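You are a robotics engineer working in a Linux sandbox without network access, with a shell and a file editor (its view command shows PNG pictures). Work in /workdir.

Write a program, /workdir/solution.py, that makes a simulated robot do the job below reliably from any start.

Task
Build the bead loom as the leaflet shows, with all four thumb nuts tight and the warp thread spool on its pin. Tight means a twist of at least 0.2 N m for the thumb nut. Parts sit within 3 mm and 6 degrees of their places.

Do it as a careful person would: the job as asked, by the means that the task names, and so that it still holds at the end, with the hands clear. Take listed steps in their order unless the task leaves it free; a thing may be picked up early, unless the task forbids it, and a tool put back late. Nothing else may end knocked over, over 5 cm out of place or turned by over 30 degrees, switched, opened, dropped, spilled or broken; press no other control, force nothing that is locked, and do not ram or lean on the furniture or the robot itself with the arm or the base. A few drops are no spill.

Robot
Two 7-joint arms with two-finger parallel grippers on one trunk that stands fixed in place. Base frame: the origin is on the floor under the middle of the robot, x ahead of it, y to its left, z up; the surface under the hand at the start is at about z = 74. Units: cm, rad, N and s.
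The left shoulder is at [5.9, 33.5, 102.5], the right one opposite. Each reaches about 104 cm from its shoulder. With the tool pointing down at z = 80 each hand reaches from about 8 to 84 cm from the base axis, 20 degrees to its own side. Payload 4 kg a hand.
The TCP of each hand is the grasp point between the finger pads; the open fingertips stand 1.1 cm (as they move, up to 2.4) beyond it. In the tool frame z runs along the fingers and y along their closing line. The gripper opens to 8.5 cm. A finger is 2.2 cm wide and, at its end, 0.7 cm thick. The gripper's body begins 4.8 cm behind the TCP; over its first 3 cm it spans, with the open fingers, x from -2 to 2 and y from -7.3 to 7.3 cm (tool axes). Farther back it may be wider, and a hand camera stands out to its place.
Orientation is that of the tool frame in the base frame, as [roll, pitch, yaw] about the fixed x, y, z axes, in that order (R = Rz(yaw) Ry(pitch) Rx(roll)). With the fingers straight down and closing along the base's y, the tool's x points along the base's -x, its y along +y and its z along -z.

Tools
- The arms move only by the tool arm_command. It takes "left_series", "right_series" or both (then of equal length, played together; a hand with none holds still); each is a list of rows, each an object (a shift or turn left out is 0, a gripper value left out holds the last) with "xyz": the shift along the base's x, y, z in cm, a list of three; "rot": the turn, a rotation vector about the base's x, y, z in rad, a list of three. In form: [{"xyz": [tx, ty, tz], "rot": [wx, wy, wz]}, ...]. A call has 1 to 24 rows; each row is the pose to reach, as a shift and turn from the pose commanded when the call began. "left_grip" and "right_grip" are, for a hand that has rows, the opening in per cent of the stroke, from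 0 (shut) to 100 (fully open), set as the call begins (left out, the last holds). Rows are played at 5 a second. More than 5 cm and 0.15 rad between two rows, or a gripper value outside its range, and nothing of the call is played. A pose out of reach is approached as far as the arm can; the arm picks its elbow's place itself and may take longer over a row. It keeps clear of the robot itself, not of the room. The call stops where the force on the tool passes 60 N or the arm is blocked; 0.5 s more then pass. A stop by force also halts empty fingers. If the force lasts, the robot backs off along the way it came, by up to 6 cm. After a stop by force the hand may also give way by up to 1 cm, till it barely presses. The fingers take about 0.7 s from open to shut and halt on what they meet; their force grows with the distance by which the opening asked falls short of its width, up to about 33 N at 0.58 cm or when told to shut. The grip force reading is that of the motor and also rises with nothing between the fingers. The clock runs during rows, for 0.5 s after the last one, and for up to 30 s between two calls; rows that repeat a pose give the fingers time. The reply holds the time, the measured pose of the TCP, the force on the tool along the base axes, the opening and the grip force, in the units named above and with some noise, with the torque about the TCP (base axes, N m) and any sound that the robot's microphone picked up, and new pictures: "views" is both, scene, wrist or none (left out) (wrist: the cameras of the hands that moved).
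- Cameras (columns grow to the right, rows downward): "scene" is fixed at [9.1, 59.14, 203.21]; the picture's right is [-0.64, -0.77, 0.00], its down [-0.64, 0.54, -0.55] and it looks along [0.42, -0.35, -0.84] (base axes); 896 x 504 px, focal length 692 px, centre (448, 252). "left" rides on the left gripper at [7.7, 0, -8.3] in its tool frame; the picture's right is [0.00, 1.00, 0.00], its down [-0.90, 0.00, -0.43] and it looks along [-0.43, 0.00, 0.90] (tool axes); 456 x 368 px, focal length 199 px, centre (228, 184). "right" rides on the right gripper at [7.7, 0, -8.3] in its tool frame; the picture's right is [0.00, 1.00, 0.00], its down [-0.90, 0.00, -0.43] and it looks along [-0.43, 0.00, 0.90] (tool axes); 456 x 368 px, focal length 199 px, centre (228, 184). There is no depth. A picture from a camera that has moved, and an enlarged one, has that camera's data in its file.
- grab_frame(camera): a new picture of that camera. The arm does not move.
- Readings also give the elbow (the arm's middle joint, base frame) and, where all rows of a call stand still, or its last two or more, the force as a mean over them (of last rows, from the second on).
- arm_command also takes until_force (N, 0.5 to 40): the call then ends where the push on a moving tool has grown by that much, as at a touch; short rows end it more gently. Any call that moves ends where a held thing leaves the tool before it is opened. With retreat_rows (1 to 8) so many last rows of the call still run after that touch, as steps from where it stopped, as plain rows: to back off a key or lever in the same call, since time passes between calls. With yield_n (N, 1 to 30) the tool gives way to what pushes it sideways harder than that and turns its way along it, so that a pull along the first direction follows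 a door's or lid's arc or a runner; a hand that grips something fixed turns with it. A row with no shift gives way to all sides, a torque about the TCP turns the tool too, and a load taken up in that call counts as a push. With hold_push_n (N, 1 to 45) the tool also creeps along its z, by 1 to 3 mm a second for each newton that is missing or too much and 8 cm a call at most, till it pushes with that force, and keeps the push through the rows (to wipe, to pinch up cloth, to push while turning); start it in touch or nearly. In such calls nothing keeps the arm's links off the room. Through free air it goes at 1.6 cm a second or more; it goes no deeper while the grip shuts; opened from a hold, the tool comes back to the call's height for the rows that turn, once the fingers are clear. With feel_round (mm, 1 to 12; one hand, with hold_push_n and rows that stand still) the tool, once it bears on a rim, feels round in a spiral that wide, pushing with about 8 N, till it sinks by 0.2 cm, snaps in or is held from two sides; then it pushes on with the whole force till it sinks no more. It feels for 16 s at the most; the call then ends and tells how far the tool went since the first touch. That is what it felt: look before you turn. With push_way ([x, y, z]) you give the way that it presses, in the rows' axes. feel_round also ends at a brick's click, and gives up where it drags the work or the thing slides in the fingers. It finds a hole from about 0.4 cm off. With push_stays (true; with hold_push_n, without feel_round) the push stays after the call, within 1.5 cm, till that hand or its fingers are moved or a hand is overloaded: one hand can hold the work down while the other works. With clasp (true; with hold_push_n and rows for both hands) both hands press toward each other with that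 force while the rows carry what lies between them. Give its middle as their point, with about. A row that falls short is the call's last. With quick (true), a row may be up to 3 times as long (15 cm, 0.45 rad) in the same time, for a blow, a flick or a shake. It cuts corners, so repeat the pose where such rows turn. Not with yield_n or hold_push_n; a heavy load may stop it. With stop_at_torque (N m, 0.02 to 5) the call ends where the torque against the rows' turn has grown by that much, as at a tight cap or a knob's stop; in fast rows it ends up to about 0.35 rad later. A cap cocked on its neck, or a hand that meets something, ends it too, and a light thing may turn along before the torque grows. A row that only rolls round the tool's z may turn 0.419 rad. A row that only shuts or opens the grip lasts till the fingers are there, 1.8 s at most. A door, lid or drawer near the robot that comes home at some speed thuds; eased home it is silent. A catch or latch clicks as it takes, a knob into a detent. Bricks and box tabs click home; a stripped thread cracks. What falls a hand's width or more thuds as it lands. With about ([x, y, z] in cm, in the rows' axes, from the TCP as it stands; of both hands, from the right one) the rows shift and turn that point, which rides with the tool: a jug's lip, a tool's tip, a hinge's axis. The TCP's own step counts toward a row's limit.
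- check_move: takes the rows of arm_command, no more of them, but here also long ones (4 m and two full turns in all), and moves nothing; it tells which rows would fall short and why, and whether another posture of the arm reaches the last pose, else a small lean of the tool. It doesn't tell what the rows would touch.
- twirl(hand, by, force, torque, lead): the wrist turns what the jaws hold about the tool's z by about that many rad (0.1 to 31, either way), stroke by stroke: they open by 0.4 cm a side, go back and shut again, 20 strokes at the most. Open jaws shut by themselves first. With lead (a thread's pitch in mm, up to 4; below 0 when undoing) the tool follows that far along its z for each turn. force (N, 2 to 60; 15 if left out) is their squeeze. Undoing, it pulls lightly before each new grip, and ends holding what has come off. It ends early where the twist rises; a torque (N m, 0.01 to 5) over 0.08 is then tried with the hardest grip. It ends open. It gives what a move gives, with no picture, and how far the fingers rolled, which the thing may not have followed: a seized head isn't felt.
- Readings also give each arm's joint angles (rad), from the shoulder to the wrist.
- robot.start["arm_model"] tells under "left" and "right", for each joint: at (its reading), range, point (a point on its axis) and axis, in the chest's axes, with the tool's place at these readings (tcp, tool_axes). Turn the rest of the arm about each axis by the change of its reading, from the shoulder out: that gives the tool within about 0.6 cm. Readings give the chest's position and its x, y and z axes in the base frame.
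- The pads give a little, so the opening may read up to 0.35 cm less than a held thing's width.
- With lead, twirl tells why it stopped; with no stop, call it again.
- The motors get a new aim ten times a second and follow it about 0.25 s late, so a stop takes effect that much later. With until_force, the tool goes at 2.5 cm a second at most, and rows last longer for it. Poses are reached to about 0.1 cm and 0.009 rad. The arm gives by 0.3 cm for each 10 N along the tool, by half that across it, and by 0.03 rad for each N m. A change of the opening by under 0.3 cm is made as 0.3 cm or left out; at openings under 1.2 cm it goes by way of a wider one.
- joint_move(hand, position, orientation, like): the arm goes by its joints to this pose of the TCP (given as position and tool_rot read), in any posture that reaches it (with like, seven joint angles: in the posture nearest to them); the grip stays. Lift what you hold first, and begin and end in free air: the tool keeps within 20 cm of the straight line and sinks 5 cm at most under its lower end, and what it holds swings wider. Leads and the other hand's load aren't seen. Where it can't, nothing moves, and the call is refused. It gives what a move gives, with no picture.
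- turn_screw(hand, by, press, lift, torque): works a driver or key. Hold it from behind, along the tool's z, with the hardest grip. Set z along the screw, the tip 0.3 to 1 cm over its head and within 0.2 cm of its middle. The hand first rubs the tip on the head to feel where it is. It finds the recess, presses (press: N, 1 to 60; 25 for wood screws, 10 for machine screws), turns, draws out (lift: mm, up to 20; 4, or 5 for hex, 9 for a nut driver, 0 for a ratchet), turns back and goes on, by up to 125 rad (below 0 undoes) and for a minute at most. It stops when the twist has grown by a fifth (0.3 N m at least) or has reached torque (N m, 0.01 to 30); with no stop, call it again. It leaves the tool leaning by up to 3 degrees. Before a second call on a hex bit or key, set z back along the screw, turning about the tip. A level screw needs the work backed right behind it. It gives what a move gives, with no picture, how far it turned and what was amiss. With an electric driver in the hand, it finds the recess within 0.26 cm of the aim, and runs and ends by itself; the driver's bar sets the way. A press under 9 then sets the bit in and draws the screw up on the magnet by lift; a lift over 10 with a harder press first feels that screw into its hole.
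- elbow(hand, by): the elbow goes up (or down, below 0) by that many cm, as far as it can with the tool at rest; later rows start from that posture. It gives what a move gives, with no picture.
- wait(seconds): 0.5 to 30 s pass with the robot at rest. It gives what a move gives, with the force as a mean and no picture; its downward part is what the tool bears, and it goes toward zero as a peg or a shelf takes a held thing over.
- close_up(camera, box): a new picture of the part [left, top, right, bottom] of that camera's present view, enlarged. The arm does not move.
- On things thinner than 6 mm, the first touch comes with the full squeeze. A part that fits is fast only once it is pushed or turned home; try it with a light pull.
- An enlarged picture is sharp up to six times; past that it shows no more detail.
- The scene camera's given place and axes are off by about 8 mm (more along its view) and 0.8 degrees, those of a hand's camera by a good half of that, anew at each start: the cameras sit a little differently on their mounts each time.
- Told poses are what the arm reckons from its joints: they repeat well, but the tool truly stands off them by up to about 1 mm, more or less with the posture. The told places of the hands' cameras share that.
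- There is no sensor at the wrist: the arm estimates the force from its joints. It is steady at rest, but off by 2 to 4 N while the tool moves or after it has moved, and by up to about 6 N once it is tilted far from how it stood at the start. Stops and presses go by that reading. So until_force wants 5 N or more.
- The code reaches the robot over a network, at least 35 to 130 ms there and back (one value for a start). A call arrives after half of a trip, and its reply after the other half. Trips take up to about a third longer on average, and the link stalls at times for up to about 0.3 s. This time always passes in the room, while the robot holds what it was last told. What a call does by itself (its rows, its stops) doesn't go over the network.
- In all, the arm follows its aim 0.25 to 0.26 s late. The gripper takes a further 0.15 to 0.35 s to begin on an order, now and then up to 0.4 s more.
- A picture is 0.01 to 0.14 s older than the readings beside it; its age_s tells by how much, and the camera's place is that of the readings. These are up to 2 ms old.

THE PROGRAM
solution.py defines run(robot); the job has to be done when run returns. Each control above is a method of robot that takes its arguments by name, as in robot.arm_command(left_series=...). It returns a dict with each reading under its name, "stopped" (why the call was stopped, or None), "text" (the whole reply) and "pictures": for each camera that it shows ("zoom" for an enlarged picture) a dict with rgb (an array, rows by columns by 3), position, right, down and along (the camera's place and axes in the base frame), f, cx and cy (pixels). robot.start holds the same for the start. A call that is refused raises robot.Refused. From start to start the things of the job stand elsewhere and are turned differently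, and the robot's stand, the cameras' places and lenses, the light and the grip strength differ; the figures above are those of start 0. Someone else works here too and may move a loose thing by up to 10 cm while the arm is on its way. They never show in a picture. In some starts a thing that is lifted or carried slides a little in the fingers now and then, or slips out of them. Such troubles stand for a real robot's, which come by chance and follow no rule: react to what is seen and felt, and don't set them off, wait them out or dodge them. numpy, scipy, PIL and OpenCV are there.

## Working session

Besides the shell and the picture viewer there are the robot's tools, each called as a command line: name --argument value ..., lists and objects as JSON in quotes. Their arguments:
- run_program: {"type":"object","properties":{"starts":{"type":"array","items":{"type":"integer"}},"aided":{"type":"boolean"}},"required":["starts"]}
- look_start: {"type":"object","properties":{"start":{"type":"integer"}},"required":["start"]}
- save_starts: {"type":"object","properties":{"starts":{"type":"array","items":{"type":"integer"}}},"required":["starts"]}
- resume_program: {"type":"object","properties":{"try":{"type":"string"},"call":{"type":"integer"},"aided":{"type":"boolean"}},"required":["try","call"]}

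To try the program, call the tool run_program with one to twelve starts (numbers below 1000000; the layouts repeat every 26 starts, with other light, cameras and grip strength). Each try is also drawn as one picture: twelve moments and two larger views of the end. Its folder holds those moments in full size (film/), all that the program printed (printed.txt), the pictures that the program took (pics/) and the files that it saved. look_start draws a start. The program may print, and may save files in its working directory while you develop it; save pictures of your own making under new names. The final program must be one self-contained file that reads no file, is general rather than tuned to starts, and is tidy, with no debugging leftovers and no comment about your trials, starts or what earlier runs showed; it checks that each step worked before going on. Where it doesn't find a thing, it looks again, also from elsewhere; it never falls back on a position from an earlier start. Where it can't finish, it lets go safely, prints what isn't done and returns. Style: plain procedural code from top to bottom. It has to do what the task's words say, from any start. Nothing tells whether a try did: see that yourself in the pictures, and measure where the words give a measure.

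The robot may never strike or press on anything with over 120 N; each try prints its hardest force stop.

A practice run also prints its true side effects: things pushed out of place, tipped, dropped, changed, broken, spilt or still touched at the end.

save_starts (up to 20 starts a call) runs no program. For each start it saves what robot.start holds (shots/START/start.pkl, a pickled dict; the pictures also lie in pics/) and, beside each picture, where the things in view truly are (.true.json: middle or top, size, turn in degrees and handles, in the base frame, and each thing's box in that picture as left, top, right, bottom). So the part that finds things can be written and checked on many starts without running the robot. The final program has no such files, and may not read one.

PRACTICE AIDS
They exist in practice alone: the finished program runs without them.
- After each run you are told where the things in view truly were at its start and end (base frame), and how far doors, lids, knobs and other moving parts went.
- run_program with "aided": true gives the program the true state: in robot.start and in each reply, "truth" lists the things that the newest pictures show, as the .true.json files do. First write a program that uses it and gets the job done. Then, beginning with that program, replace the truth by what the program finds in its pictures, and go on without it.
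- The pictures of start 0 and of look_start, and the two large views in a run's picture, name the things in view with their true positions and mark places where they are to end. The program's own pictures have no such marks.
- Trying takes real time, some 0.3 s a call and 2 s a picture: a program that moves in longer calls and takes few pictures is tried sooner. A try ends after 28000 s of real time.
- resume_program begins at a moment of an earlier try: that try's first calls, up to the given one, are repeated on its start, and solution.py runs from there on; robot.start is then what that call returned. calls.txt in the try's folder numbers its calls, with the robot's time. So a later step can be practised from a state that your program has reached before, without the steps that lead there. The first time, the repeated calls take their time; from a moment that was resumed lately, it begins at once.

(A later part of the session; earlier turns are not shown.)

```bash
cd /workdir && cat src/c_find.py src/d_move.py
```

```text
# ---------------------------------------------------------------- finding things

CELL = 0.25
GRID = np.stack(np.meshgrid(np.arange(15, 115, CELL), np.arange(-75, 80, CELL), indexing="ij"), -1)
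SLICE = 0.9  # things are sought by their cross-section this high over the table
COUNTS = {"side": 2, "rail": 2, "roller": 2, "bridge": 2, "spool": 1, "nut": 4}
LEAST_SCORE = {"base": 0.4, "side": 0.68, "rail": 0.68, "roller": 0.6, "bridge": 0.5, "spool": 0.35, "nut": 0.55}


def resting(kind, turn=(0, 0, 0)):
    """The pose of a part that lies on the table, turned like this, with its middle over the origin."""
    pose = make_pose(turn=turn)
    corners = apply(pose, SHAPES[kind]["corners"])
    lowest = 0 if kind == "base" else corners[:, 2].min()
    return shifted(pose, np.r_[-apply(pose, SHAPES[kind]["centre"])[:2], world["table"] - lowest])


def covered(view, things):
    """The pixels of the view that these things take up."""
    mask = np.zeros(view["classes"].shape, np.uint8)
    for thing in things:
        to_camera = inverse(camera_of(view)) @ thing["pose"]
        for solid in thing["shape"]["solids"]:
            local = apply(to_camera, solid["corners"])
            if local[:, 2].max() > 1:
                cv2.fillConvexPoly(mask, cv2.convexHull(to_pixels(view, local).astype(np.int32)), 1)
    return cv2.dilate(mask, np.ones((5, 5)))


def colour_shares(views, known, height=SLICE):
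    """For each colour, a map of the table: the share of the views that show it there. Known things are left out."""
    points = np.dstack([GRID, np.full(GRID.shape[:2], world["table"] + height)])
    sums = np.zeros((HAND, *GRID.shape[:2]), np.float32)
    for view in views:
        local = apply(inverse(camera_of(view)), points)
        pixels = to_pixels(view, local)
        classes = np.where(covered(view, known + foreground(view)), HAND, view["classes"]).astype(np.uint8)
        classes = sample(classes, pixels, cv2.INTER_NEAREST)
        weight = (in_picture(view, pixels, 1) & (local[..., 2] > 2)) * (40 / norm(local)) ** 3
        for colour in range(HAND):
            sums[colour] += weight * (classes == colour)
    return sums / (sums.sum(0) + 0.03)


def likely_poses(shares, kind, rest, count):
    """The poses at which the part's cross-section best suits the colour maps."""
    shape = SHAPES[kind]
    half = int((shape["radius"] + 2) / CELL)
    flat = np.stack(np.meshgrid(*[np.arange(-half, half + 1) * CELL] * 2, indexing="ij"), -1)
    points = np.dstack([flat, np.full(flat.shape[:2], world["table"] + SLICE)])
    is_round = kind in ("nut", "spool") and abs(rest[2, 2]) > 0.9
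    yaws = [0.0] if is_round else np.linspace(0, np.pi, int(3 * shape["radius"]) + 6, endpoint=False)
    scores = []
    for yaw in yaws:
        local = apply(inverse(make_pose(turn=yaw * UP) @ rest), points)
        section = np.full(flat.shape[:2], GREY)
        for solid in shape["solids"]:
            section[(local @ solid["normals"].T <= solid["offsets"]).all(-1)] = solid["colour"]
        gaps = cv2.distanceTransform((section == GREY).astype(np.uint8), cv2.DIST_L2, 3) * CELL
        ring = (gaps > 0.6) & (gaps < 1.7)
        colours = [colour for colour in np.unique(section) if colour != GREY]
        scores.append(np.mean([cv2.filter2D(shares[c], -1, (section == c) / (section == c).sum() - ring / ring.sum())
                               for c in colours], 0))
    best, turns = np.max(scores, 0), np.argmax(scores, 0)
    peaks = np.argwhere((best == cv2.dilate(best, np.ones((7, 7)))) & (best > 0.12) & world["top"])
    peaks = sorted(map(tuple, peaks), key=lambda peak: -best[peak])[:count]
    return [make_pose((*GRID[peak], 0), yaws[turns[peak]] * UP) @ rest for peak in peaks]


def colour_match(views, thing, others):
    """The share of the thing's visible parts that show their proper colour, or None if it is out of sight."""
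    solids = [solid for solid in thing["shape"]["solids"] if solid["colour"] != GREY]
    points = apply(thing["pose"], np.vstack([0.7 * solid["edges"][::3, :3] + 0.3 * solid["centre"] for solid in solids]))
    tally = np.zeros((HAND + 1, 2))
    for view in views:
        camera = camera_of(view)
        local = apply(inverse(camera), points)
        pixels, rays = to_pixels(view, local), points - camera[:3, 3]
        depth, colour = first_hits(camera[:3, 3], rays, [thing])
        screen = first_hits(camera[:3, 3], rays, without(others, thing) + foreground(view))[0]
        seen = in_picture(view, pixels, 2) & (local[:, 2] > 2) & (depth < screen) & (colour > GREY)
        agrees = sample(view["classes"], pixels[None], cv2.INTER_NEAREST)[0] == colour
        np.add.at(tally, colour[seen], np.c_[agrees, np.ones(len(seen))][seen])
    tally = tally[tally[:, 1] > 8]
    return (tally[:, 0] / tally[:, 1]).mean() if len(tally) else None


def best_views(views, thing, count=4):
    """The views that show the thing from nearest by and most of it."""
    def worth(view):
        local = apply(inverse(camera_of(view)) @ thing["pose"], thing["shape"]["edges"][::20, :3])
        return np.mean((in_picture(view, to_pixels(view, local), 4) & (local[:, 2] > 2)) / norm(local))

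    return sorted(views, key=worth, reverse=True)[:count]


def confirm(views, thing, others, freedom=ON_TABLE, reaches=(1.2, 0.6, 0.3, 0.15)):
    """Fits one thing to the views. Gives how well the better half of them bears it out, from 0 to 1."""
    views = best_views(views, thing)
    fit(views, [thing], freedom, others, reaches)
    scores = [support * (colour_match([view], thing, others) or 0) ** 0.5 for view, support in zip(views, thing["support"])]
    thing["score"] = np.mean(sorted(scores)[len(scores) // 2:])
    return thing["score"]


def find_base(views, known):
    """The base, the right way round: the pin is nearer to one end."""
    poses = likely_poses(colour_shares(views, known, 1.5), "base", resting("base"), 2)
    guesses = [make_thing("base", pose) for pose in poses]
    guesses += [make_thing("base", pose @ make_pose(SHAPES["base"]["centre"] * (2, 0, 0), np.pi * UP)) for pose in poses]
    guesses = [guess for guess in guesses if confirm(views, guess, known, reaches=(2.0, 1.2, 0.6, 0.3)) > 0.25]
    return max(guesses, key=lambda guess: guess["score"] * colour_match(views, guess, known), default=None)


def find_part(views, kind, known):
    """A part of this kind that stands on the table and isn't known yet, or None."""
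    guesses = [make_thing(kind, pose) for pose in likely_poses(colour_shares(views, known), kind, resting(kind), 4)]
    guesses = [guess for guess in guesses
               if confirm(views, guess, known) > LEAST_SCORE[kind] and all(gap(guess, thing) > -0.3 for thing in known)]
    return max(guesses, key=lambda guess: guess["score"], default=None)


def find_leaflet(views, known):
    """The leaflet, by the two dark pictures at the foot of its white sheet, or None."""
    def patch(across, up):
        return np.array([(0.5 * h, w, 0.866 * h) for w in across for h in up])

    ink = np.vstack([patch(np.linspace(-18.6, -1.5, 10), (2.2, 5, 7.9)), patch((8, 10, 12, 14), (4.5, 6.5))])
    paper = np.vstack([patch(np.linspace(-19, 19, 14), [0.9]), patch(np.linspace(-19, -11, 4), [9.3]),
                       patch((-20, 0, 1.5, 19), (3, 5, 7))])
    best, score = np.array([85.0, 5.0, 0.0]), 0
    for spans, counts in (((30, 35, 0.45), (61, 71, 9)), ((1.5, 1.5, 0.1), (11, 11, 11))):
        tries = best + np.stack(np.meshgrid(*[np.linspace(-s, s, n) for s, n in zip(spans, counts)]), -1).reshape(-1, 3)
        marks = np.vstack([ink, paper])
        flat = (tries[:, 0] + 1j * tries[:, 1])[:, None] + np.exp(1j * tries[:, 2:]) * (marks[:, 0] + 1j * marks[:, 1])
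        points = np.dstack([flat.real, flat.imag, np.broadcast_to(world["table"] + marks[:, 2], flat.shape)])
        inked, seen = np.zeros((2, *flat.shape), np.float32)
        for view in views:
            local = apply(inverse(camera_of(view)), points)
            pixels = to_pixels(view, local)
            shade = view["rgb"].mean(2) < 0.6 * np.percentile(view["rgb"].mean(2), 85)
            shade = np.where(covered(view, known + foreground(view)), -1, shade)
            shade = shade[pixels[..., 1].astype(int).clip(0, len(shade) - 1),
                          pixels[..., 0].astype(int).clip(0, shade.shape[1] - 1)]
            shows = in_picture(view, pixels, 1) & (local[..., 2] > 2) & (shade >= 0)
            inked += shows * shade
            seen += shows
        scores = (inked / (seen + 0.5))[:, :len(ink)].mean(1) - ((inked + 0.5) / (seen + 0.5))[:, len(ink):].mean(1)
        best, score = tries[scores.argmax()], scores.max()
    print('leaflet', round(float(score), 2))  #D
    return make_thing("leaflet", make_pose((*best[:2], world["table"]), best[2] * UP)) if score > 0.2 else None


def table_top(views, base):
    """The cells of the map that belong to the table: the grey rectangle round the base."""
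    def stretch(marks, cell):
        marks = cv2.morphologyEx(marks.astype(np.uint8), cv2.MORPH_CLOSE, np.ones((int(7 / CELL) | 1, 1))).ravel()
        runs = np.cumsum(np.diff(marks, prepend=0) != 0)
        return runs == runs[cell]

    grey = colour_shares(views, [], 0)[GREY] > 0.6
    grey[norm(GRID - centre_of(base)[:2]) < 16] = True
    row, column = cell_of(centre_of(base))
    deep = stretch(grey[:, np.abs(GRID[0, :, 1] - centre_of(base)[1]) < 40].mean(1) > 0.3, row)
    return np.outer(deep, stretch(grey[deep][:int(25 / CELL)].mean(0) > 0.15, column))


def cell_of(points):
    cells = np.round((np.asarray(points)[..., :2] - GRID[0, 0]) / CELL).astype(int).clip(0, np.array(GRID.shape[:2]) - 1)
    return cells[..., 0], cells[..., 1]


def gap(first, second, limit=3.0):
    """The distance between two things (below 0 where they overlap), or limit if it is more."""
    if norm(centre_of(first) - centre_of(second)) > first["shape"]["radius"] + second["shape"]["radius"] + limit:
        return limit
    least = limit
    for one, other in ((first, second), (second, first)):
        points = np.vstack([one["shape"]["edges"][:, :3], [solid["centre"] for solid in one["shape"]["solids"]]])
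        points = apply(inverse(other["pose"]) @ one["pose"], points)
        points = points[norm(points - other["shape"]["centre"]) < other["shape"]["radius"] + limit]
        for solid in other["shape"]["solids"] if len(points) else ():
            near = points[norm(points - solid["centre"]) < solid["radius"] + least]
            if len(near):
                least = min(least, (near @ solid["normals"].T - solid["offsets"]).max(1).min())
    return least


def calibrate(views, things, reaches):
    """Fits the things and each camera's place on its hand together."""
    for hand in HANDS:
        own = [view for view in views if view["hand"] == hand]
        if own:
            fit(own, things, ON_TABLE, reaches=reaches, mount_freedom=(0.6, 0.6, 0.6, 0.012, 0.012, 0.012))


# ---------------------------------------------------------------- moving the arms

SIGN = {"left": 1, "right": -1}
SHOULDERS = {hand: np.array([6, 33 * SIGN[hand], 102.5]) for hand in HANDS}
WRIST = 31  # from the wrist to the TCP
REACH = 72.4  # from the shoulder to the wrist
STROKE = 8.52
CARRY = 10.4  # over the table, clear of all that stands on it but the leaflet

arms = {hand: {} for hand in HANDS}  # for each: the measured and the commanded pose, the opening, what it holds


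class Trouble(Exception):
    """A step didn't work out."""


def note(reply):
    for hand, arm in arms.items():
        if hand + "_position" in reply:
            arm["tool"] = make_pose(reply[hand + "_position"], Rotation.from_euler("xyz", reply[hand + "_tool_rot"]).as_rotvec())
            arm["width"], arm["force"] = reply[hand + "_width"], np.array(reply[hand + "_ft_force"])
            arm["joints"] = reply[hand + "_joint angles"]  #D
            arm["roll"] = -SIGN[hand] * reply[hand + "_joint angles"][6]
    return reply


def tool_pose(position, heading, lean=(0, 0, 0)):
    """The tool pointing down with its camera toward heading, then leant by a level rotation vector."""
    return make_pose(position, lean) @ make_pose(turn=heading * UP) @ make_pose(turn=(np.pi, 0, 0))


def tilted(position, heading, tilt):
    """The tool with its fingers swung toward the camera's side by tilt."""
    return tool_pose(position, heading, tilt * np.array([np.sin(heading), -np.cos(heading), 0]))


def heading_and_lean(tool, near):
    axis = np.array([tool[1, 2], -tool[0, 2], 0])
    lean = axis * np.arctan2(norm(axis), -tool[2, 2]) / (norm(axis) + 1e-12)
    return near + wrap(yaw_of(make_pose(turn=-lean) @ tool) - near), lean


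def wrist_of(hand, tool):
    return tool[:3, 3] - WRIST * tool[:3, 2] - SHOULDERS[hand]


def bearing(hand, tool):
    wrist = wrist_of(hand, tool)
    return np.arctan2(wrist[1], wrist[0])


def strain(hand, tool, reach=REACH):
    """How awkward this pose is for the arm: 0 if easy, inf if out of its reach."""
    wrist = wrist_of(hand, tool)
    if norm(wrist) > reach or norm(wrist[:2]) < 20 or SIGN[hand] * wrist[1] < -58:
        return np.inf
    roll = abs(heading_and_lean(tool, bearing(hand, tool))[0] - bearing(hand, tool))
    if roll > 2.7:
        return np.inf
    return (0.4 * max(norm(wrist) - 68, 0) + 0.15 * max(40 - norm(wrist[:2]), 0) + 2 * max(roll - 1.9, 0) + 0.1 * roll
            + 0.05 * max(-SIGN[hand] * wrist[1] - 35, 0))


def between(hand, start, goal, pace=4.0):
    """The poses of a straight move. The wrist rolls the way that keeps it off its stops."""
    roll = arms[hand]["roll"] if start is arms[hand]["aim"] else 0
    first, first_lean = heading_and_lean(start, bearing(hand, start) + roll)
    hardly_turns = norm(turn_of(goal @ inverse(start))) < 0.1 and norm(goal[:2, 3] - start[:2, 3]) < 3
    last, last_lean = heading_and_lean(goal, first if hardly_turns else bearing(hand, goal))
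    shift = goal[:3, 3] - start[:3, 3]
    count = int(max(norm(shift) / pace, (abs(last - first) + norm(last_lean - first_lean)) / 0.14)) + 1
    return [tool_pose(start[:3, 3] + t * shift, first + t * (last - first), first_lean + t * (last_lean - first_lean))
            for t in np.arange(1, count + 1) / count]


def lose_aim(hand):
    """After a move that the robot has steered itself, the measured pose stands in for the commanded one."""
    arms[hand].update(aim=arms[hand]["tool"], doubt=1.0)


def play(hand, poses, **options):
    """Plays the poses as one call and keeps track of the commanded pose."""
    arm = arms[hand]
    start = arm["aim"]
    rows = [{"xyz": (pose[:3, 3] - start[:3, 3]).tolist(), "rot": turn_of(pose @ inverse(start)).tolist()} for pose in poses]
    reply = note(world["robot"].arm_command(**{hand + "_series": rows}, **options))
    arm["aim"] = poses[-1]
    way, got = poses[-1][:3, 3] - start[:3, 3], arm["tool"][:3, 3] - start[:3, 3]
    if reply["stopped"] and "until_force" in options:
        arm["aim"] = shifted(start, way * (got @ way) / (way @ way + 1e-9))
    elif reply["stopped"] or "hold_push_n" in options:
        lose_aim(hand)
    return reply


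def follow(hand, poses, **options):
    """Plays any number of poses. False if the tool was stopped on the way."""
    for first in range(0, len(poses), 24):
        reply = play(hand, poses[first:first + 24], **options)
        if reply["stopped"]:
            if 'changed by as much' not in reply['stopped']: print('   stopped', hand, poses[-1][:3, 3], reply['stopped'])  #D
            return False
    return True


def press(hand, goal, force, pace=0.3):
    """Moves the tool straight toward the goal till it touches something. True if it did."""
    return not follow(hand, between(hand, arms[hand]["aim"], goal, pace), until_force=force)


def go(hand, goal, pace=4.0):
    """Moves the tool straight to the goal through free air. False if it was stopped or fell short."""
    arm = arms[hand]
    for _ in range(2):
        if not follow(hand, between(hand, arm["aim"], goal, pace)):
            return False
        miss = inverse(goal) @ arm["tool"]
        if norm(miss[:3, 3]) < 0.45 and norm(turn_of(miss)) < 0.04:
            # The mean of many readings tells best where the commanded pose is.
            arm["aim"] = goal @ make_pose(arm["doubt"] * miss[:3, 3], arm["doubt"] * turn_of(miss))
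            arm["doubt"] = max(arm["doubt"] / (1 + arm["doubt"]), 0.2)
            return True
        print('   short', hand, goal[:3, 3], miss[:3, 3], turn_of(miss), arm['joints'])  #D
        lose_aim(hand)
    return False


def must_go(hand, goal, pace=4.0):
    if not go(hand, goal, pace):
        raise Trouble(f"the {hand} arm didn't get to where it was sent")


def set_opening(hand, width):
    play(hand, [arms[hand]["aim"]], **{hand + "_grip": float(np.clip(100 * width / STROKE, 0, 100))})


def look(hand):
    """A view from the hand's camera, once the arm has come to rest."""
    reply = play(hand, [arms[hand]["aim"]], views="wrist")
    return make_view(hand, reply["pictures"][hand], arms[hand]["width"])


def all_things():
    """What stands on the table, as far as known."""
    return [world["base"]] + world["fitted"] + world["loose"] + world["fixtures"]


def moving_things(hand, tool):
    """The hand, and what it holds, with the tool at this pose."""
    arm = arms[hand]
    return [hand_at(tool, arm["width"])] + ([make_thing(arm["held"]["kind"], tool @ arm["in_hand"])] if arm["held"] else [])


def lowest(things):
    """How high over the table the lowest corner of these things is."""
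    return min(apply(thing["pose"], thing["shape"]["corners"])[:, 2].min() for thing in things) - world["table"]


def clearance(things, obstacles, limit=3.0):
    return min([gap(thing, obstacle, limit) for thing in things for obstacle in obstacles], default=limit)


def rise(hand):
    """Lifts the hand straight up to where it can travel."""
    aim = arms[hand]["aim"]
    short = CARRY - lowest(moving_things(hand, aim))
    if short > 0.3:
        go(hand, shifted(aim, short * UP), 2.0)


def travel(hand, goal):
    """Takes the hand to the goal above the parts, round the leaflet if need be."""
    rise(hand)
    start = arms[hand]["aim"]
    ends = [moving_things(hand, end) for end in (start, goal)]
    room = min([2.5] + [clearance(end, world["fixtures"]) - 0.3 for end in ends])
    height = min([CARRY] + [lowest(end) for end in ends]) - 1.5
    reach = max(REACH, norm(wrist_of(hand, start))) + 0.8
    routes = [[start, goal]] + [[start, shifted(start, shift), shifted(goal, shift), goal]
                                for up in (0, 5, 12, 20) for back in (0, 4, 8, 14, 22) for shift in [(-back, 0, up)]]
    for route in routes:
        poses = [pose for first, last in zip(route, route[1:]) for pose in between(hand, first, last, 3.0)]
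        if all(norm(wrist_of(hand, pose)) < reach and lowest(moving_things(hand, pose)) > height
               and clearance(moving_things(hand, pose), world["fixtures"]) >= room for pose in poses):
            if len(route) > 2: print('   detour', route[1][:3, 3] - start[:3, 3])  #D
            for pose in route[1:]:
                must_go(hand, pose)
            return
    raise Trouble("there is no free way for the hand")


def park(hand):
    if not arms[hand]["parked"]:
        travel(hand, tilted((50, 44 * SIGN[hand], world["table"] + 28), 0, 0.1))
        arms[hand]["parked"] = True


def take_turn(hand):
    """Gets the other hand out of this one's way."""
    park("left" if hand == "right" else "right")
    arms[hand]["parked"] = False
```

```bash
cd /workdir && cat src/e_plan.py
```

```text
# ---------------------------------------------------------------- choosing grasps

ROUND = ("nut", "spool", "stud")
# For each part: its width in the jaws, and how high in its own frame the fingertips may end.
GRIPS = {"side": (1.6, (1.6, 2.5)), "rail": (1.6, (0.2,)), "roller": (2.4, (-0.95,)), "bridge": (1.4, (1.4,)),
         "nut": (2.55, (0.45,)), "spool": (3.15, (1.8,)), "stud": (0.6, (3.0,))}


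def make_grasp(width, point, tilt, lean=0.0, cost=0.0, across=False):
    """A grasp in a part's frame. The fingertips end at the height of the point; the jaws close along y, or across."""
    tool = make_pose(turn=(lean, 0, 0)) @ tilted((0, 0, 0), 0, tilt)
    tool = make_pose(turn=across * np.pi / 2 * UP) @ tool
    pads = np.array(point) + (np.cos(tilt) + 0.75 * np.sin(tilt)) * UP
    return {"tool": shifted(tool, pads - (tip_reach(width) - 1) * tool[:3, 2]), "width": width,
            "cost": cost + 3 * tilt + 12 * abs(lean), "square": lean == 0 and not across}


def grasps_of(kind):
    """The ways to take an upright part. Those that aren't square only serve to fetch it from afar."""
    width, heights = GRIPS[kind]
    tilts = (0, 0.15, 0.3, 0.45, 0.6, 0.75)
    shifts = (0, 3, -3) if kind in ("side", "rail") else (0,)
    grasps = [make_grasp(width, (x, 0, z), tilt, cost=0.5 * abs(x) + 2 * (z - heights[0]))
              for x in shifts for z in heights for tilt in tilts]
    if kind in ("side", "rail", "bridge"):
        grasps += [make_grasp(width, (x, 0, heights[0] + 0.9 * abs(lean)), tilt, lean, 0.3 * abs(x))
                   for x in ((0,) if kind == "bridge" else (0, -6, -11)) for tilt in (0, 0.3, 0.6)
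                   for lean in (0.15, -0.15, 0.3, -0.3, 0.42, -0.42)]
        grasps += [dict(make_grasp(width, (x, 0, heights[0]), tilt, cost=0.5 * abs(x)), square=False)
                   for x in (-7, -11) for tilt in tilts if kind != "bridge"]
    if kind == "roller":
        grasps += [make_grasp(7.0, (0, 0, z), tilt, cost=3, across=True)
                   for tilt, z in ((0.3, 0.3), (0.5, 0.15), (0.7, 0.05), (0.9, -0.1))]
    if kind == "nut":
        grasps = [dict(grasp, square=index == 0) for index, grasp in enumerate(grasps)]
    return grasps


GRASPS = {kind: grasps_of(kind) for kind in GRIPS}
TAKE_MARGINS = (0.9, 0.55, 0.3)  # between each finger and the part
PUT_MARGINS = (0.5, 0.3)


def alike(kind, pose):
    """The poses in which the part looks the same as in this one."""
    count = 24 if kind in ROUND else 2
    return [pose @ make_pose(turn=2 * np.pi * k / count * UP) for k in range(count)]


def overhead(kind, pose, grasp):
    """The tool's pose at the height of travel, straight over where it holds the part."""
    tool = pose @ grasp["tool"]
    return shifted(tool, max(CARRY - lowest([make_thing(kind, pose), hand_at(tool, grasp["width"])]), 0) * UP)


def reach_cost(hand, kind, pose, grasp):
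    tool = pose @ grasp["tool"]
    if norm(wrist_of(hand, tool)) > REACH:
        return np.inf
    return max(strain(hand, tool), strain(hand, overhead(kind, pose, grasp)))


def free_opening(pose, grasp, obstacles, margins):
    """The widest of these openings with which the hand can come straight down to the grasp, or None."""
    tool = pose @ grasp["tool"]
    fixtures = [thing for thing in obstacles if thing["kind"] == "leaflet"]
    for opening in [min(grasp["width"] + 2 * margin, STROKE) for margin in margins]:
        hands = [hand_at(shifted(tool, height * UP), opening) for height in (0, 2, 4.5, 8)]
        if lowest(hands[:1]) > 0.1 and clearance(hands, fixtures, 1.5) > 1.2 and clearance(hands, obstacles, 0.3) > 0.12:
            return opening
    return None


def reachable_ends(hand, kind, pose, grasp):
    """The alike poses at which the hand reaches this grasp, each with its cost, the easiest first."""
    ends = [(reach_cost(hand, kind, same, grasp), same) for same in alike(kind, pose)]
    return sorted([end for end in ends if end[0] < np.inf], key=lambda end: end[0])


def free_end(ends, grasp, obstacles, margins):
    """The first of these ends that leaves room for the hand: its pose and the opening; or None."""
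    for _, pose in ends:
        opening = free_opening(pose, grasp, obstacles, margins)
        if opening:
            return {"pose": pose, "opening": opening}
    return None


def grasp_cost(hand, kind, grasp):
    """Grasps that have gone wrong before come later."""
    return grasp["cost"] + 3 * world["failures"].count((hand, kind, grasp["cost"]))


def plan_direct(parts, seat):
    """The easiest way to take one of these parts and set it in its seat with the same grasp, or None."""
    kind, options = parts[0]["kind"], []
    for hand in HANDS:
        for grasp in [grasp for grasp in GRASPS[kind] if grasp["square"]]:
            puts = reachable_ends(hand, kind, seat, grasp)
            for part in parts if puts else ():
                takes = reachable_ends(hand, kind, part["pose"], grasp)
                if takes:
                    cost = grasp_cost(hand, kind, grasp) + takes[0][0] + puts[0][0] + 0.02 * norm(centre_of(part) - seat[:3, 3])
                    options.append((cost, hand, part, grasp, takes, puts))
    for _, hand, part, grasp, takes, puts in sorted(options, key=lambda option: option[0]):
        obstacles = without(all_things(), part)
        take = free_end(takes, grasp, obstacles, TAKE_MARGINS)
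        put = take and free_end(puts, grasp, obstacles, PUT_MARGINS)
        if put:
            return {"hand": hand, "part": part, "grasp": grasp, "take": take, "put": put}
    return None


def ways_to_take(parts):
    """The ways in which a hand can take one of these parts, the easiest first."""
    options = []
    for part in parts:
        for hand in HANDS:
            for grasp in GRASPS[part["kind"]]:
                takes = reachable_ends(hand, part["kind"], part["pose"], grasp)
                if takes:
                    options.append((grasp_cost(hand, part["kind"], grasp) + takes[0][0], hand, part, grasp, takes))
    for _, hand, part, grasp, takes in sorted(options, key=lambda option: option[0]):
        take = free_end(takes, grasp, without(all_things(), part), TAKE_MARGINS)
        if take:
            yield {"hand": hand, "part": part, "grasp": grasp, "take": take}


def free_ground(obstacles):
    """For each cell of the table's map, how far it is to the nearest obstacle or to the table's edge."""
    free = world["top"].astype(np.uint8)
    for thing in obstacles:
        rows, columns = cell_of(apply(thing["pose"], thing["shape"]["corners"]))
        cv2.fillConvexPoly(free, cv2.convexHull(np.c_[columns, rows].astype(np.int32)), 0)
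    return cv2.distanceTransform(free, cv2.DIST_L2, 3) * CELL


def free_spot(hand, kind, pose, grasp, obstacles, seat=None):
    """Where the hand can stand the part on the table, near this pose; given a seat, within reach for seating it."""
    room = free_ground(obstacles)
    onward = [(other, way) for other in HANDS for way in GRASPS[kind]
              if seat is not None and way["square"] and way["cost"] < 2 and reachable_ends(other, kind, seat, way)]
    spots = GRID[::8, ::8][room[::8, ::8] > 4]
    found = []
    for spot in spots[np.argsort(norm(spots - pose[:2, 3]))]:
        for turn in (0, 0.4, -0.4, 0.8, -0.8, 1.2, -1.2, 1.6, -1.6):
            there = make_pose((*spot, 0), (yaw_of(pose) + turn) * UP) @ resting(kind)
            cost = 0.15 * norm(spot - pose[:2, 3]) + 0.5 * abs(turn)
            if room[cell_of(apply(there, SHAPES[kind]["edges"][::7, :3]))].min() < 2.5:
                continue
            cost += reach_cost(hand, kind, there, grasp)
            if seat is not None and cost < np.inf:
                cost += min([reach_cost(other, kind, same, way) + way["cost"] for other, way in onward
                             for same in alike(kind, there)[::4 if kind in ROUND else 1]], default=np.inf)
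            if cost < np.inf:
                found.append((cost, there))
        if len(found) > 150:
            break
    return free_end(sorted(found, key=lambda end: end[0]), grasp, obstacles, PUT_MARGINS)


def plan_relay(parts, seat=None, keep_out=()):
    """A way to move one of these parts to a free spot on the table, or None."""
    for plan in islice(ways_to_take(parts), 6):
        obstacles = without(all_things(), plan["part"]) + list(keep_out)
        plan["put"] = free_spot(plan["hand"], plan["part"]["kind"], plan["take"]["pose"], plan["grasp"], obstacles, seat)
        if plan["put"]:
            return plan
    return None
```

```bash
cd /workdir && cat src/f_job.py
```

```text
# ---------------------------------------------------------------- keeping track of the table

def missing(kind):
    held = [arm["held"] for arm in arms.values() if arm["held"]]
    return COUNTS[kind] - sum(thing["kind"] == kind for thing in all_things() + held)


def move_loom(pose):
    """Takes the base to be at this pose, and with it all that has been fitted."""
    shift = pose @ inverse(world["base"]["pose"])
    for thing in [world["base"]] + world["fitted"]:
        thing["pose"] = shift @ thing["pose"]


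def locate_loom(views):
    """Measures the base anew. False if it doesn't show where it was, nor elsewhere."""
    for anew in (False, True):
        found = find_base(views, world["fixtures"]) if anew else world["base"]
        if found is None:
            break
        before = world["base"]["pose"]
        move_loom(found["pose"])
        for reaches in ((1.2, 0.6), (0.3, 0.15)):
            base = dict(world["base"])
            score = confirm(views, base, without(all_things(), world["base"]), reaches=reaches)
            move_loom(base["pose"])
        print('   loom', anew, 'score %.2f' % score, (inverse(before) @ base['pose'])[:2, 3], '%.4f' % turn_of(inverse(before) @ base['pose'])[2], base['spread'][:2])  #D
        if score > LEAST_SCORE["base"]:
            return True
        move_loom(before)
    return False


def review(views, parts):
    """Measures these loose parts anew, and forgets those that are gone."""
    for part in parts:
        others, trial = without(all_things(), part), dict(part)
        match = colour_match(views, part, others)
        if match is None:
            continue
        if confirm(views, trial, others) > LEAST_SCORE[part["kind"]]:
            part.update(trial)
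        elif match < 0.3:
            print('   gone', part['kind'], centre_of(part), match, trial['score'])  #D
            world["loose"] = without(world["loose"], part)
            world["lost_near"] = centre_of(part)


def find_missing(views):
    for kind in COUNTS:
        while missing(kind) > 0:
            part = find_part(views, kind, all_things())
            if part is None:
                break
            print('   found', kind, centre_of(part), '%.2f' % part['score'])  #D
            world["loose"].append(part)


def survey_poses(hand):
    """Places from which the camera sees the table; all of them are higher than the leaflet."""
    s, z = SIGN[hand], world["table"]
    return [tilted((50, 38 * s, z + 31), 0, 0), tilted((64, 44 * s, z + 33), 0, 0.5), tilted((64, 6 * s, z + 32), -0.3 * s, 0.7),
            tilted((48, 6 * s, z + 31), -1.4 * s, 0.2), tilted((52, 26 * s, z + 31), 1.3 * s, 0.3)]


def views_of(hand, point, headings=(0, -1.6, 1.3), height=19):
    """Views of a point from some sides, as far as the arm gets there. The camera looks down from nearly above it."""
    take_turn(hand)
    views = []
    for heading in headings:
        for back in range(0, 40, 2):
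            near = point[:2] + (back + 4) * (SHOULDERS[hand] - point)[:2] / norm((SHOULDERS[hand] - point)[:2])
            tool = tilted((*near, world["table"] + height), SIGN[hand] * heading, 0.25)
            if strain(hand, tool, REACH - 1) < np.inf and clearance(moving_things(hand, tool), world["fixtures"]) > 2.5:
                travel(hand, tool)
                views.append(look(hand))
                break
    return views


def nearer_hand(point):
    return "left" if point[1] > 0 else "right"


def search(kind):
    """Looks for a missing part: first where one was lost, then all over the table."""
    views = []
    if world["lost_near"] is not None:
        views = views_of(nearer_hand(world["lost_near"]), world["lost_near"], height=24)
        world["lost_near"] = None
        locate_loom(views)
        review(views, world["loose"])
        find_missing(views)
    if not any(part["kind"] == kind for part in world["loose"]):
        for hand in HANDS:
            take_turn(hand)
            for tool in survey_poses(hand):
                travel(hand, shifted(tool, np.r_[np.random.uniform(-3, 3, 2), 0]))
                views.append(look(hand))
        locate_loom(views)
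        review(views, world["loose"])
        find_missing(views)


def get_ready(robot):
    """Brings both arms into their working posture, surveys the table and calibrates the cameras."""
    world.update(robot=robot, table=74.0, mount={hand: NOMINAL_MOUNT for hand in HANDS}, top=np.ones(GRID.shape[:2], bool),
                 base=None, fitted=[], loose=[], fixtures=[], failures=[], lost_near=None)
    note(robot.start)
    pictures = {hand: [robot.start["pictures"][hand]] for hand in HANDS}
    for hand, arm in arms.items():
        arm.update(held=None, parked=False, doubt=0.5)
        home = survey_poses(hand)[0]
        note(robot.joint_move(hand=hand, position=home[:3, 3].tolist(), orientation=[np.pi, 0, 0],
                              like=[-0.2, 0.4, -0.2, 1.4, 0.1, 1.35, 0]))
        arm["aim"] = home
    for hand in HANDS:
        for tool in survey_poses(hand):
            go(hand, tool)
            pictures[hand].append(play(hand, [arms[hand]["aim"]], views="wrist")["pictures"][hand])
        go(hand, survey_poses(hand)[0])
    world["gains"] = {hand: colour_cast(pictures[hand]) for hand in HANDS}
    views = [make_view(hand, picture, STROKE) for hand in HANDS for picture in pictures[hand]]
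    base = world["base"] = find_base(views, [])
    if base is None:
        raise Trouble("the base isn't to be seen")
    calibrate(views, [base], (2.0, 1.2, 0.6, 0.3))
    world["top"] = table_top(views, base)
    leaflet = find_leaflet(views, [base])
    world["fixtures"] = [leaflet] if leaflet else []
    find_missing(views)
    for hand in HANDS:
        close = views_of(hand, centre_of(base) + (0, 8 * SIGN[hand], 0), (1.4, 0, -1.4, -2.6), 15)
        review(close, world["loose"])
        calibrate([view for view in views if view["hand"] == hand] + close, [base] + world["loose"], (0.6, 0.3, 0.15, 0.15))
        print('mount', hand, (inverse(NOMINAL_MOUNT) @ world['mount'][hand])[:3, 3], turn_of(inverse(NOMINAL_MOUNT) @ world['mount'][hand]))  #D


# ---------------------------------------------------------------- taking and putting down

def look_at_part(hand, part, grasp):
    """Measures the part from where the hand is about to take it."""
    tool = part["pose"] @ grasp["tool"]
    tool = tool @ make_pose((0, 0, (overhead(part["kind"], part["pose"], grasp)[2, 3] - tool[2, 3]) / tool[2, 2]))
    take_turn(hand)
    travel(hand, tool)
    set_opening(hand, STROKE)
    views, before = [look(hand)], dict(part)
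    if confirm(views, dict(part), all_things_but(part)) < 0.6:
        print('   second look', confirm(views, dict(part), all_things_but(part)))  #D
        views += views_of(hand, centre_of(part), (-1.2, 1.2))
    part["score"] = 0
    review(views, [near for near in world["loose"] if gap(near, part, 6) < 6])
    print('   seen', part['kind'], '%.2f' % part['score'], centre_of(part), centre_of(part) - centre_of(before))  #D
    if part["score"] == 0:
        world["loose"], world["lost_near"] = without(world["loose"], part), centre_of(part)
    if part["score"] == 0 or norm(centre_of(part) - centre_of(before)) > 1.5:
        raise Trouble(f"the {part['kind']} isn't where it was")


def all_things_but(part):
    return without(all_things(), part)


def close_on(hand, kind, pose, grasp, opening):
    """Comes down on the thing and grips it."""
    tool = pose @ grasp["tool"]
    travel(hand, overhead(kind, pose, grasp))
    set_opening(hand, opening)
    if press(hand, tool, 9, 0.5) and norm(arms[hand]["tool"][:3, 3] - tool[:3, 3]) > 0.3:
        raise Trouble(f"the hand met something on its way down to the {kind}")
    set_opening(hand, 0)
    print('   grip', hand, kind, arms[hand]['width'], (inverse(tool) @ arms[hand]['tool'])[:3, 3], turn_of(inverse(tool) @ arms[hand]['tool']))  #D
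    if not -0.45 < arms[hand]["width"] - grasp["width"] < (0.3 if grasp["square"] else 1.5):
        set_opening(hand, opening)
        raise Trouble(f"the fingers didn't close on the {kind}")


def take(plan):
    hand, part, grasp = plan["hand"], plan["part"], plan["grasp"]
    part["pose"] = plan["take"]["pose"]
    look_at_part(hand, part, grasp)
    opening = free_opening(part["pose"], grasp, all_things_but(part), TAKE_MARGINS)
    if opening is None:
        raise Trouble(f"there is no room to take the {part['kind']}")
    close_on(hand, part["kind"], part["pose"], grasp, opening)
    # Shutting the jaws has centred the part between them; the rest of the arm's miss stays.
    miss = inverse(arms[hand]["tool"]) @ part["pose"] @ grasp["tool"]
    in_hand = make_pose(miss[:3, 3] * (1, 0, 1), turn_of(miss) * (0, 1, 0)) @ inverse(grasp["tool"])
    arms[hand].update(held=part, in_hand=in_hand, grasp=grasp, source={"pose": part["pose"], "opening": opening})
    world["loose"] = without(world["loose"], part)
    rise(hand)
    check_grip(hand)


def check_grip(hand):
    arm = arms[hand]
    if arm["width"] < arm["grasp"]["width"] - 0.6:
        kind, arm["held"], world["lost_near"] = arm["held"]["kind"], None, arm["tool"][:3, 3]
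        raise Trouble(f"the {kind} has slipped out of the fingers")


def look_holding(hand):
    """A view with a part in the hand. Notes how the part has slid in the fingers, if it has."""
    arm, view = arms[hand], look(hand)
    check_grip(hand)
    part = make_thing(arm["held"]["kind"], view["tool"] @ arm["in_hand"])
    if arm["grasp"]["square"]:
        kept, slid = dict(part), dict(part)
        confirm([view], kept, all_things(), (0.04, 0, 0.04, 0, 0.003, 0), (0.15,))
        confirm([view], slid, all_things(), (0.6, 0, 0.6, 0, 0.15, 0), (0.8, 0.4, 0.2, 0.15))
        slide = inverse(part["pose"]) @ slid["pose"]
        print('   held %.2f %.2f' % (kept['score'], slid['score']), slide[[0, 2], 3], '%.3f' % turn_of(slide)[1], slid['spread'][[0, 2, 4]], 'w', arm['width'])  #D
        if slid["score"] > max(kept["score"] + 0.15, 0.5):
            print('   SLID')  #D
            part, arm["in_hand"] = slid, inverse(view["tool"]) @ slid["pose"]
    view["carried"] = [part]
    return view


def let_go(hand, opening):
    """Opens the fingers and lifts the hand clear. Gives the part, where it was left."""
    arm = arms[hand]
    part = dict(arm["held"], pose=arm["tool"] @ arm["in_hand"])
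    set_opening(hand, opening)
    arm["held"] = None
    rise(hand)
    return part


def put_down(hand, put):
    """Stands the held part on the table."""
    arm = arms[hand]
    kind = arm["held"]["kind"]
    travel(hand, overhead(kind, put["pose"], arm["grasp"]))
    look_holding(hand)
    tool = put["pose"] @ inverse(arm["in_hand"])
    if strain(hand, tool, REACH + 0.6) == np.inf or lowest([hand_at(tool, put["opening"])]) < 0:
        tool = put["pose"] @ arm["grasp"]["tool"]
    go(hand, shifted(tool, 3 * UP), 2.0)
    press(hand, shifted(tool, -0.15 * UP), 6)
    check_grip(hand)
    part = dict(let_go(hand, put["opening"]), pose=put["pose"])
    world["loose"].append(part)


def relay(plan):
    print('relay', plan['hand'], plan['part']['kind'], centre_of(plan['part']), '->', plan['put']['pose'][:2, 3], 'cost %.1f' % plan['grasp']['cost'], plan['grasp']['square'])  #D
    take(plan)
    put_down(plan["hand"], plan["put"])


def clear_hands():
    """After a step has gone wrong: stands what a hand holds on the table, and lifts the hands clear."""
    for hand, arm in arms.items():
        try:
            if arm["held"]:
                check_grip(hand)
                rise(hand)
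                put = free_spot(hand, arm["held"]["kind"], arm["tool"] @ arm["in_hand"], arm["grasp"], all_things())
                put_down(hand, put or arm["source"])
        except Trouble as trouble:
            print(trouble)
        if not arm["parked"]:
            rise(hand)


# ---------------------------------------------------------------- building the loom

def loom_seat(x, y, z, yaw=0.0):
    return make_pose((x, y, z), yaw * UP)


# The leaflet's steps: the part, its seats in the loom's frame, and how high it is when it begins to go in.
STEPS = [
    ("side", [loom_seat(0, y, BASE_TOP) for y in (-STUD, STUD)], STUD_TOP),
    ("roller", [loom_seat(x, 0, BASE_TOP + 3.52, np.pi / 2) for x in (-ROLLER_X, ROLLER_X)], BASE_TOP + 5.3),
    ("bridge", [loom_seat(x, 0, BASE_TOP + 2.75, np.pi / 2) for x in (-BRIDGE_X, BRIDGE_X)], BASE_TOP + 4),
    ("rail", [loom_seat(0, y, BASE_TOP + 4) for y in (-STUD, STUD)], STUD_TOP),
    ("nut", [loom_seat(x, y, BASE_TOP + 5.2) for x, y in STUDS], STUD_TOP),
    ("spool", [loom_seat(PIN_X, 0, BASE_TOP)], PIN_TOP),
]


def studs_in_reach(base, margin):
    """Whether a hand can stand upright over each stud, as it must to turn the nut."""
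    def reach(hand, stud):
        return norm(np.r_[stud[:2], world["table"] + CARRY + 2.9 + WRIST] - SHOULDERS[hand])

    return all(min(reach(hand, stud) for hand in HANDS) < REACH - margin for stud in apply(base, [(x, y, 0) for x, y in STUDS]))


def plan_drag():
    """The shortest pull that brings the studs within reach, with the parts that lie in its way."""
    base, options = world["base"], []
    for angle in np.arange(-0.6, 0.61, 0.2):
        shifts = [length * np.array([-np.cos(angle), np.sin(angle), 0]) for length in np.arange(1, 20, 0.5)]
        shift = next((shift for shift in shifts if studs_in_reach(shifted(base["pose"], shift), 1.2)), None)
        if shift is not None:
            swept = [make_thing("base", shifted(base["pose"], share * shift)) for share in (0.5, 1.15)]
            in_way = [part for part in world["loose"] if clearance([part], swept) < 1.5]
            off_table = not world["top"][cell_of(apply(swept[1]["pose"], base["shape"]["corners"]))].all()
            options.append((norm(shift) + 4 * abs(angle) + 8 * len(in_way) + 30 * off_table, shift, swept, in_way))
    if not options:
        raise Trouble("the base is out of reach")
    return min(options, key=lambda option: option[0])[1:]


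def drag_base():
    """Clears the way and pulls the base nearer by the stud that is next to its middle."""
    shift, swept, in_way = plan_drag()
    print('drag', shift, [part['kind'] for part in in_way])  #D
    if in_way:
        plan = plan_relay(in_way[:1], keep_out=swept)
        if plan is None:
            raise Trouble(f"a {in_way[0]['kind']} lies in the base's way")
        return relay(plan)
    seat = min((loom_seat(-STUD, y, 0) for y in (-STUD, STUD)), key=lambda seat: (world["base"]["pose"] @ seat)[0, 3])
    options = [(cost + grasp_cost(hand, "stud", grasp), hand, grasp, pose) for hand in HANDS for grasp in GRASPS["stud"][:4]
               for cost, pose in reachable_ends(hand, "stud", world["base"]["pose"] @ seat, grasp)]
    for _, hand, grasp, pose in sorted(options, key=lambda option: option[0]):
        if free_opening(pose, grasp, world["loose"] + world["fixtures"], (1.0,)):
            break
    else:
        raise Trouble("no hand can get at the base's stud")
    seat = inverse(world["base"]["pose"]) @ pose
    if not locate_loom(views_of(hand, pose[:3, 3], (0,))) or norm((world["base"]["pose"] @ seat - pose)[:3, 3]) > 1.5:
        raise Trouble("the base isn't where it was")
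    close_on(hand, "stud", world["base"]["pose"] @ seat, grasp, 2.6)
    start = arms[hand]["tool"]
    press(hand, shifted(arms[hand]["aim"], shift), 20, 0.5)
    move_loom(shifted(world["base"]["pose"], (arms[hand]["tool"] - start)[:3, 3] * (1, 1, 0)))
    set_opening(hand, 2.6)
    rise(hand)
    locate_loom(views_of(hand, centre_of(world["base"]), (0, -1.4)))


def true_seat(kind, seat, views):
    """Where the part belongs. Rollers and bridges lie in the sides, which have some play on their studs."""
    pose = world["base"]["pose"] @ seat
    if kind in ("roller", "bridge"):
        sides = [thing for thing in world["fitted"] if thing["kind"] == "side"]
        fit(views, sides, (0.05, 0.05, 0.01, 0.005, 0.001, 0.01), all_things(), (0.3, 0.15))
        notches = [min(apply(side["pose"], [(seat[0, 3], 0, 0), (-seat[0, 3], 0, 0)]), key=lambda notch: norm(notch - pose[:3, 3]))
                   for side in sides]
        print('   notches', [apply(inverse(world['base']['pose']), n)[:2] for n in notches])  #D
        pose = shifted(pose, (np.mean(notches, 0) - pose[:3, 3]) * (1, 1, 0))
    return pose


def wiggle(hand, tool, size):
    """Pushes the held part down lightly while it goes round in a spiral and turns a little to and fro."""
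    start = shifted(tool, (arms[hand]["aim"][2, 3] - tool[2, 3]) * UP)
    angles = np.arange(1, 24) * 0.82
    poses = [make_pose(start[:3, 3] + size * angle / angles[-1] * np.array([np.cos(angle), np.sin(angle), 0]),
                       0.06 * size * np.sin(0.6 * angle) * UP) @ shifted(start, -start[:3, 3]) for angle in angles]
    play(hand, poses + [start], hold_push_n=5, push_way=[0, 0, -1])


def lower_in(hand, tool):
    """Lowers the held part till it sits, feeling for the way where it catches. False if it stays high."""
    arm = arms[hand]
    for size in (0, 0.2, 0.35, 0.35):
        if size:
            wiggle(hand, tool, size)
        press(hand, shifted(tool, -0.3 * UP), 6)
        print('   pushed', size, 'left %.2f' % (arm['tool'][2, 3] - tool[2, 3]), (arm['tool'] - tool)[:2, 3], arm['force'])  #D
        check_grip(hand)
        if arm["tool"][2, 3] - tool[2, 3] < 0.35:
            return True
    return False


def roll(hand, angle, **options):
    """Turns the tool about its own axis, clockwise as seen from behind it."""
    steps = np.linspace(0, angle, int(abs(angle) / 0.15) + 2)[1:]
    return play(hand, [arms[hand]["aim"] @ make_pose(turn=step * UP) for step in steps], **options)


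def start_thread(hand, tool, feel):
    """Sets the nut on its stud and turns it under a light push. True if it then holds against a light pull."""
    arm = arms[hand]
    press(hand, tool, 6, 0.15)
    print('   touched %.2f' % (arm['tool'][2, 3] - tool[2, 3]), (arm['tool'] - tool)[:2, 3])  #D
    if feel:
        wiggle(hand, tool, 0.3)
    for _ in range(2):
        roll(hand, (arm["roll"] + 2.6) / (2 - _), hold_push_n=5)
        print('   rolled %.2f' % (arm['tool'][2, 3] - tool[2, 3]), (arm['tool'] - tool)[:2, 3], '%.2f' % arm['roll'], arm['force'])  #D
    readings = []
    for lift in (0.25, 0.3, -0.3):
        play(hand, [shifted(arm["aim"], lift * UP)] * 3)
        readings.append(arm["tool"][2, 3] + 0.03 * arm["force"][2])
        print('   pull %.2f' % (arm['tool'][2, 3] - tool[2, 3]), arm['force'])  #D
    check_grip(hand)
    print('   pull test %.2f' % (readings[1] - readings[0]))  #D
    return readings[1] - readings[0] < 0.08


def insert(hand, seat, entry):
    """Carries the held part to its seat and lowers it in, measuring the loom and the part on the way."""
    arm = arms[hand]
    kind, depth = arm["held"]["kind"], entry - seat[2, 3]
    top = overhead(kind, world["base"]["pose"] @ seat, arm["grasp"])
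    views = []
    for forward in (8, 5, 2, 0):
        tool = shifted(top, forward * top[:3, 0] * (1, 1, 0) + 4 * UP)
        if strain(hand, tool) < np.inf and clearance(moving_things(hand, tool), world["fixtures"]) > 2.5:
            travel(hand, tool)
            views.append(look_holding(hand))
            break
    before = world["base"]["pose"]
    travel(hand, top)
    views.append(look_holding(hand))
    if not locate_loom(views) or norm((world["base"]["pose"] - before)[:3, 3]) > 1.5:
        raise Trouble("the base isn't where it was")
    for attempt in range(3):
        tool = true_seat(kind, seat, views) @ inverse(arm["in_hand"])
        must_go(hand, shifted(tool, (depth + 1.5) * UP), 2.0)
        views = views[:2 * (attempt == 0)] + [look_holding(hand)]
        if not locate_loom(views):
            raise Trouble("the base isn't where it was")
        tool = true_seat(kind, seat, views) @ inverse(arm["in_hand"])
        if kind == "nut" and (norm(arm["in_hand"][:2, 3]) > 0.2 or arm["in_hand"][2, 2] > -0.998):
            raise Trouble("the nut has slid in the fingers")
        must_go(hand, shifted(tool, (depth + 2) * UP), 2.0)
        must_go(hand, shifted(tool, (depth + 0.5) * UP), 0.5)
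        print('   miss', (arm['tool'] - tool)[:2, 3], turn_of(inverse(tool) @ arm['tool']))  #D
        if start_thread(hand, tool, attempt > 0) if kind == "nut" else lower_in(hand, tool):
            return
        go(hand, shifted(arm["aim"], (tool[2, 3] + depth + 1.5 - arm["aim"][2, 3]) * UP), 0.5)
    raise Trouble(f"the {kind} doesn't go in")


def twirl(hand, angle, **options):
    """Turns the nut stroke by stroke. True if it ended because the nut is tight."""
    reply = note(world["robot"].twirl(hand=hand, by=angle, lead=1.0, torque=0.25, **options))
    lose_aim(hand)
    print('   twirl', arms[hand]['tool'][:3, 3], reply['stopped'], [line for line in reply['text'].split('\n') if 'rolled' in line or 'strokes' in line], reply[hand + '_wrist_torque'], reply[hand + '_ft_force'], '%.2f' % arms[hand]['roll'])  #D
    return "rose to the torque" in (reply["stopped"] or "")


def tighten(hand):
    """Runs the nut down its stud, then turns it with the hardest grip till the pads slip, and tries its twist again."""
    arm = arms[hand]
    for _ in range(6):
        if twirl(hand, 20):
            roll(hand, min(arm["roll"] - 0.5, 0))
            set_opening(hand, 0)
            roll(hand, 1.2)
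            if twirl(hand, 3, force=60):
                return
    raise Trouble("a nut doesn't get tight")


def check_seated(hand, part, seat):
    """Whether the part shows in its seat, within the task's limits."""
    set_opening(hand, STROKE)
    views = [look(hand)]
    for more in (False, True):
        if more:
            views += views_of(hand, centre_of(part), (-1.2, 1.2))
        locate_loom(views)
        trial = dict(part, pose=world["base"]["pose"] @ seat)
        score = confirm(views, trial, all_things(), (0.3, 0.3, 0.3, 0.03, 0.03, 0.03), (0.6, 0.3, 0.15))
        error = inverse(world["base"]["pose"] @ seat) @ trial["pose"]
        print('   seated %.2f' % score, error[:3, 3], turn_of(error))  #D
        if score > 0.45 and norm(error[:3, 3]) < 0.3 and norm(turn_of(error)) < 0.08:
            return True
    return False


def fit_part(kind, seat, entry):
    """One move toward filling this seat: a search, fetching a part nearer, or seating it."""
    if not studs_in_reach(world["base"]["pose"], 0.3) and not world["fitted"]:
        return drag_base()
    parts = [part for part in world["loose"] if part["kind"] == kind]
    if not parts or world["lost_near"] is not None:
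        return search(kind)
    plan = plan_direct(parts, world["base"]["pose"] @ seat)
    if plan is None:
        plan = plan_relay(parts, world["base"]["pose"] @ seat)
        if plan is None:
            raise Trouble(f"no hand can bring a {kind} to its seat")
        return relay(plan)
    hand, put = plan["hand"], inverse(world["base"]["pose"]) @ plan["put"]["pose"]
    if kind == "nut":  # wind the wrist back, so that the first turn can be a long one
        put = put @ make_pose(turn=(bearing(hand, plan["put"]["pose"] @ plan["grasp"]["tool"]) + 2 - yaw_of(plan["put"]["pose"])) * UP)
    print('fit', kind, hand, 'cost %.2f' % plan['grasp']['cost'], centre_of(plan['part']), '->', plan['put']['pose'][:2, 3], plan['take']['opening'], plan['put']['opening'])  #D
    take(plan)
    insert(hand, put, entry)
    if kind == "nut":
        tighten(hand)
    part = let_go(hand, max(plan["put"]["opening"], arms[hand]["width"]))
    if not check_seated(hand, part, put):
        print('   NOT SEATED')  #D
    world["fitted"].append(dict(part, seat=seat, pose=world["base"]["pose"] @ put))


def is_filled(seat):
    return any(thing["seat"] is seat for thing in world["fitted"])


def build():
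    for kind, seats, entry in STEPS:
        for seat in sorted(seats, key=lambda seat: -(world["base"]["pose"] @ seat)[0, 3]):
            for _ in range(6):
                try:
                    fit_part(kind, seat, entry)
                except Trouble as trouble:
                    print(f"Trying again: {trouble}.")
                    clear_hands()
                if is_filled(seat):
                    break
            else:
                raise Trouble(f"a {kind} couldn't be fitted")


def run(robot):
    try:
        get_ready(robot)
        build()
        print("The loom is built.")
    except (Trouble, robot.Refused) as trouble:
        print(f"The loom isn't finished: {trouble}.")
    for hand in HANDS:
        park(hand)
```

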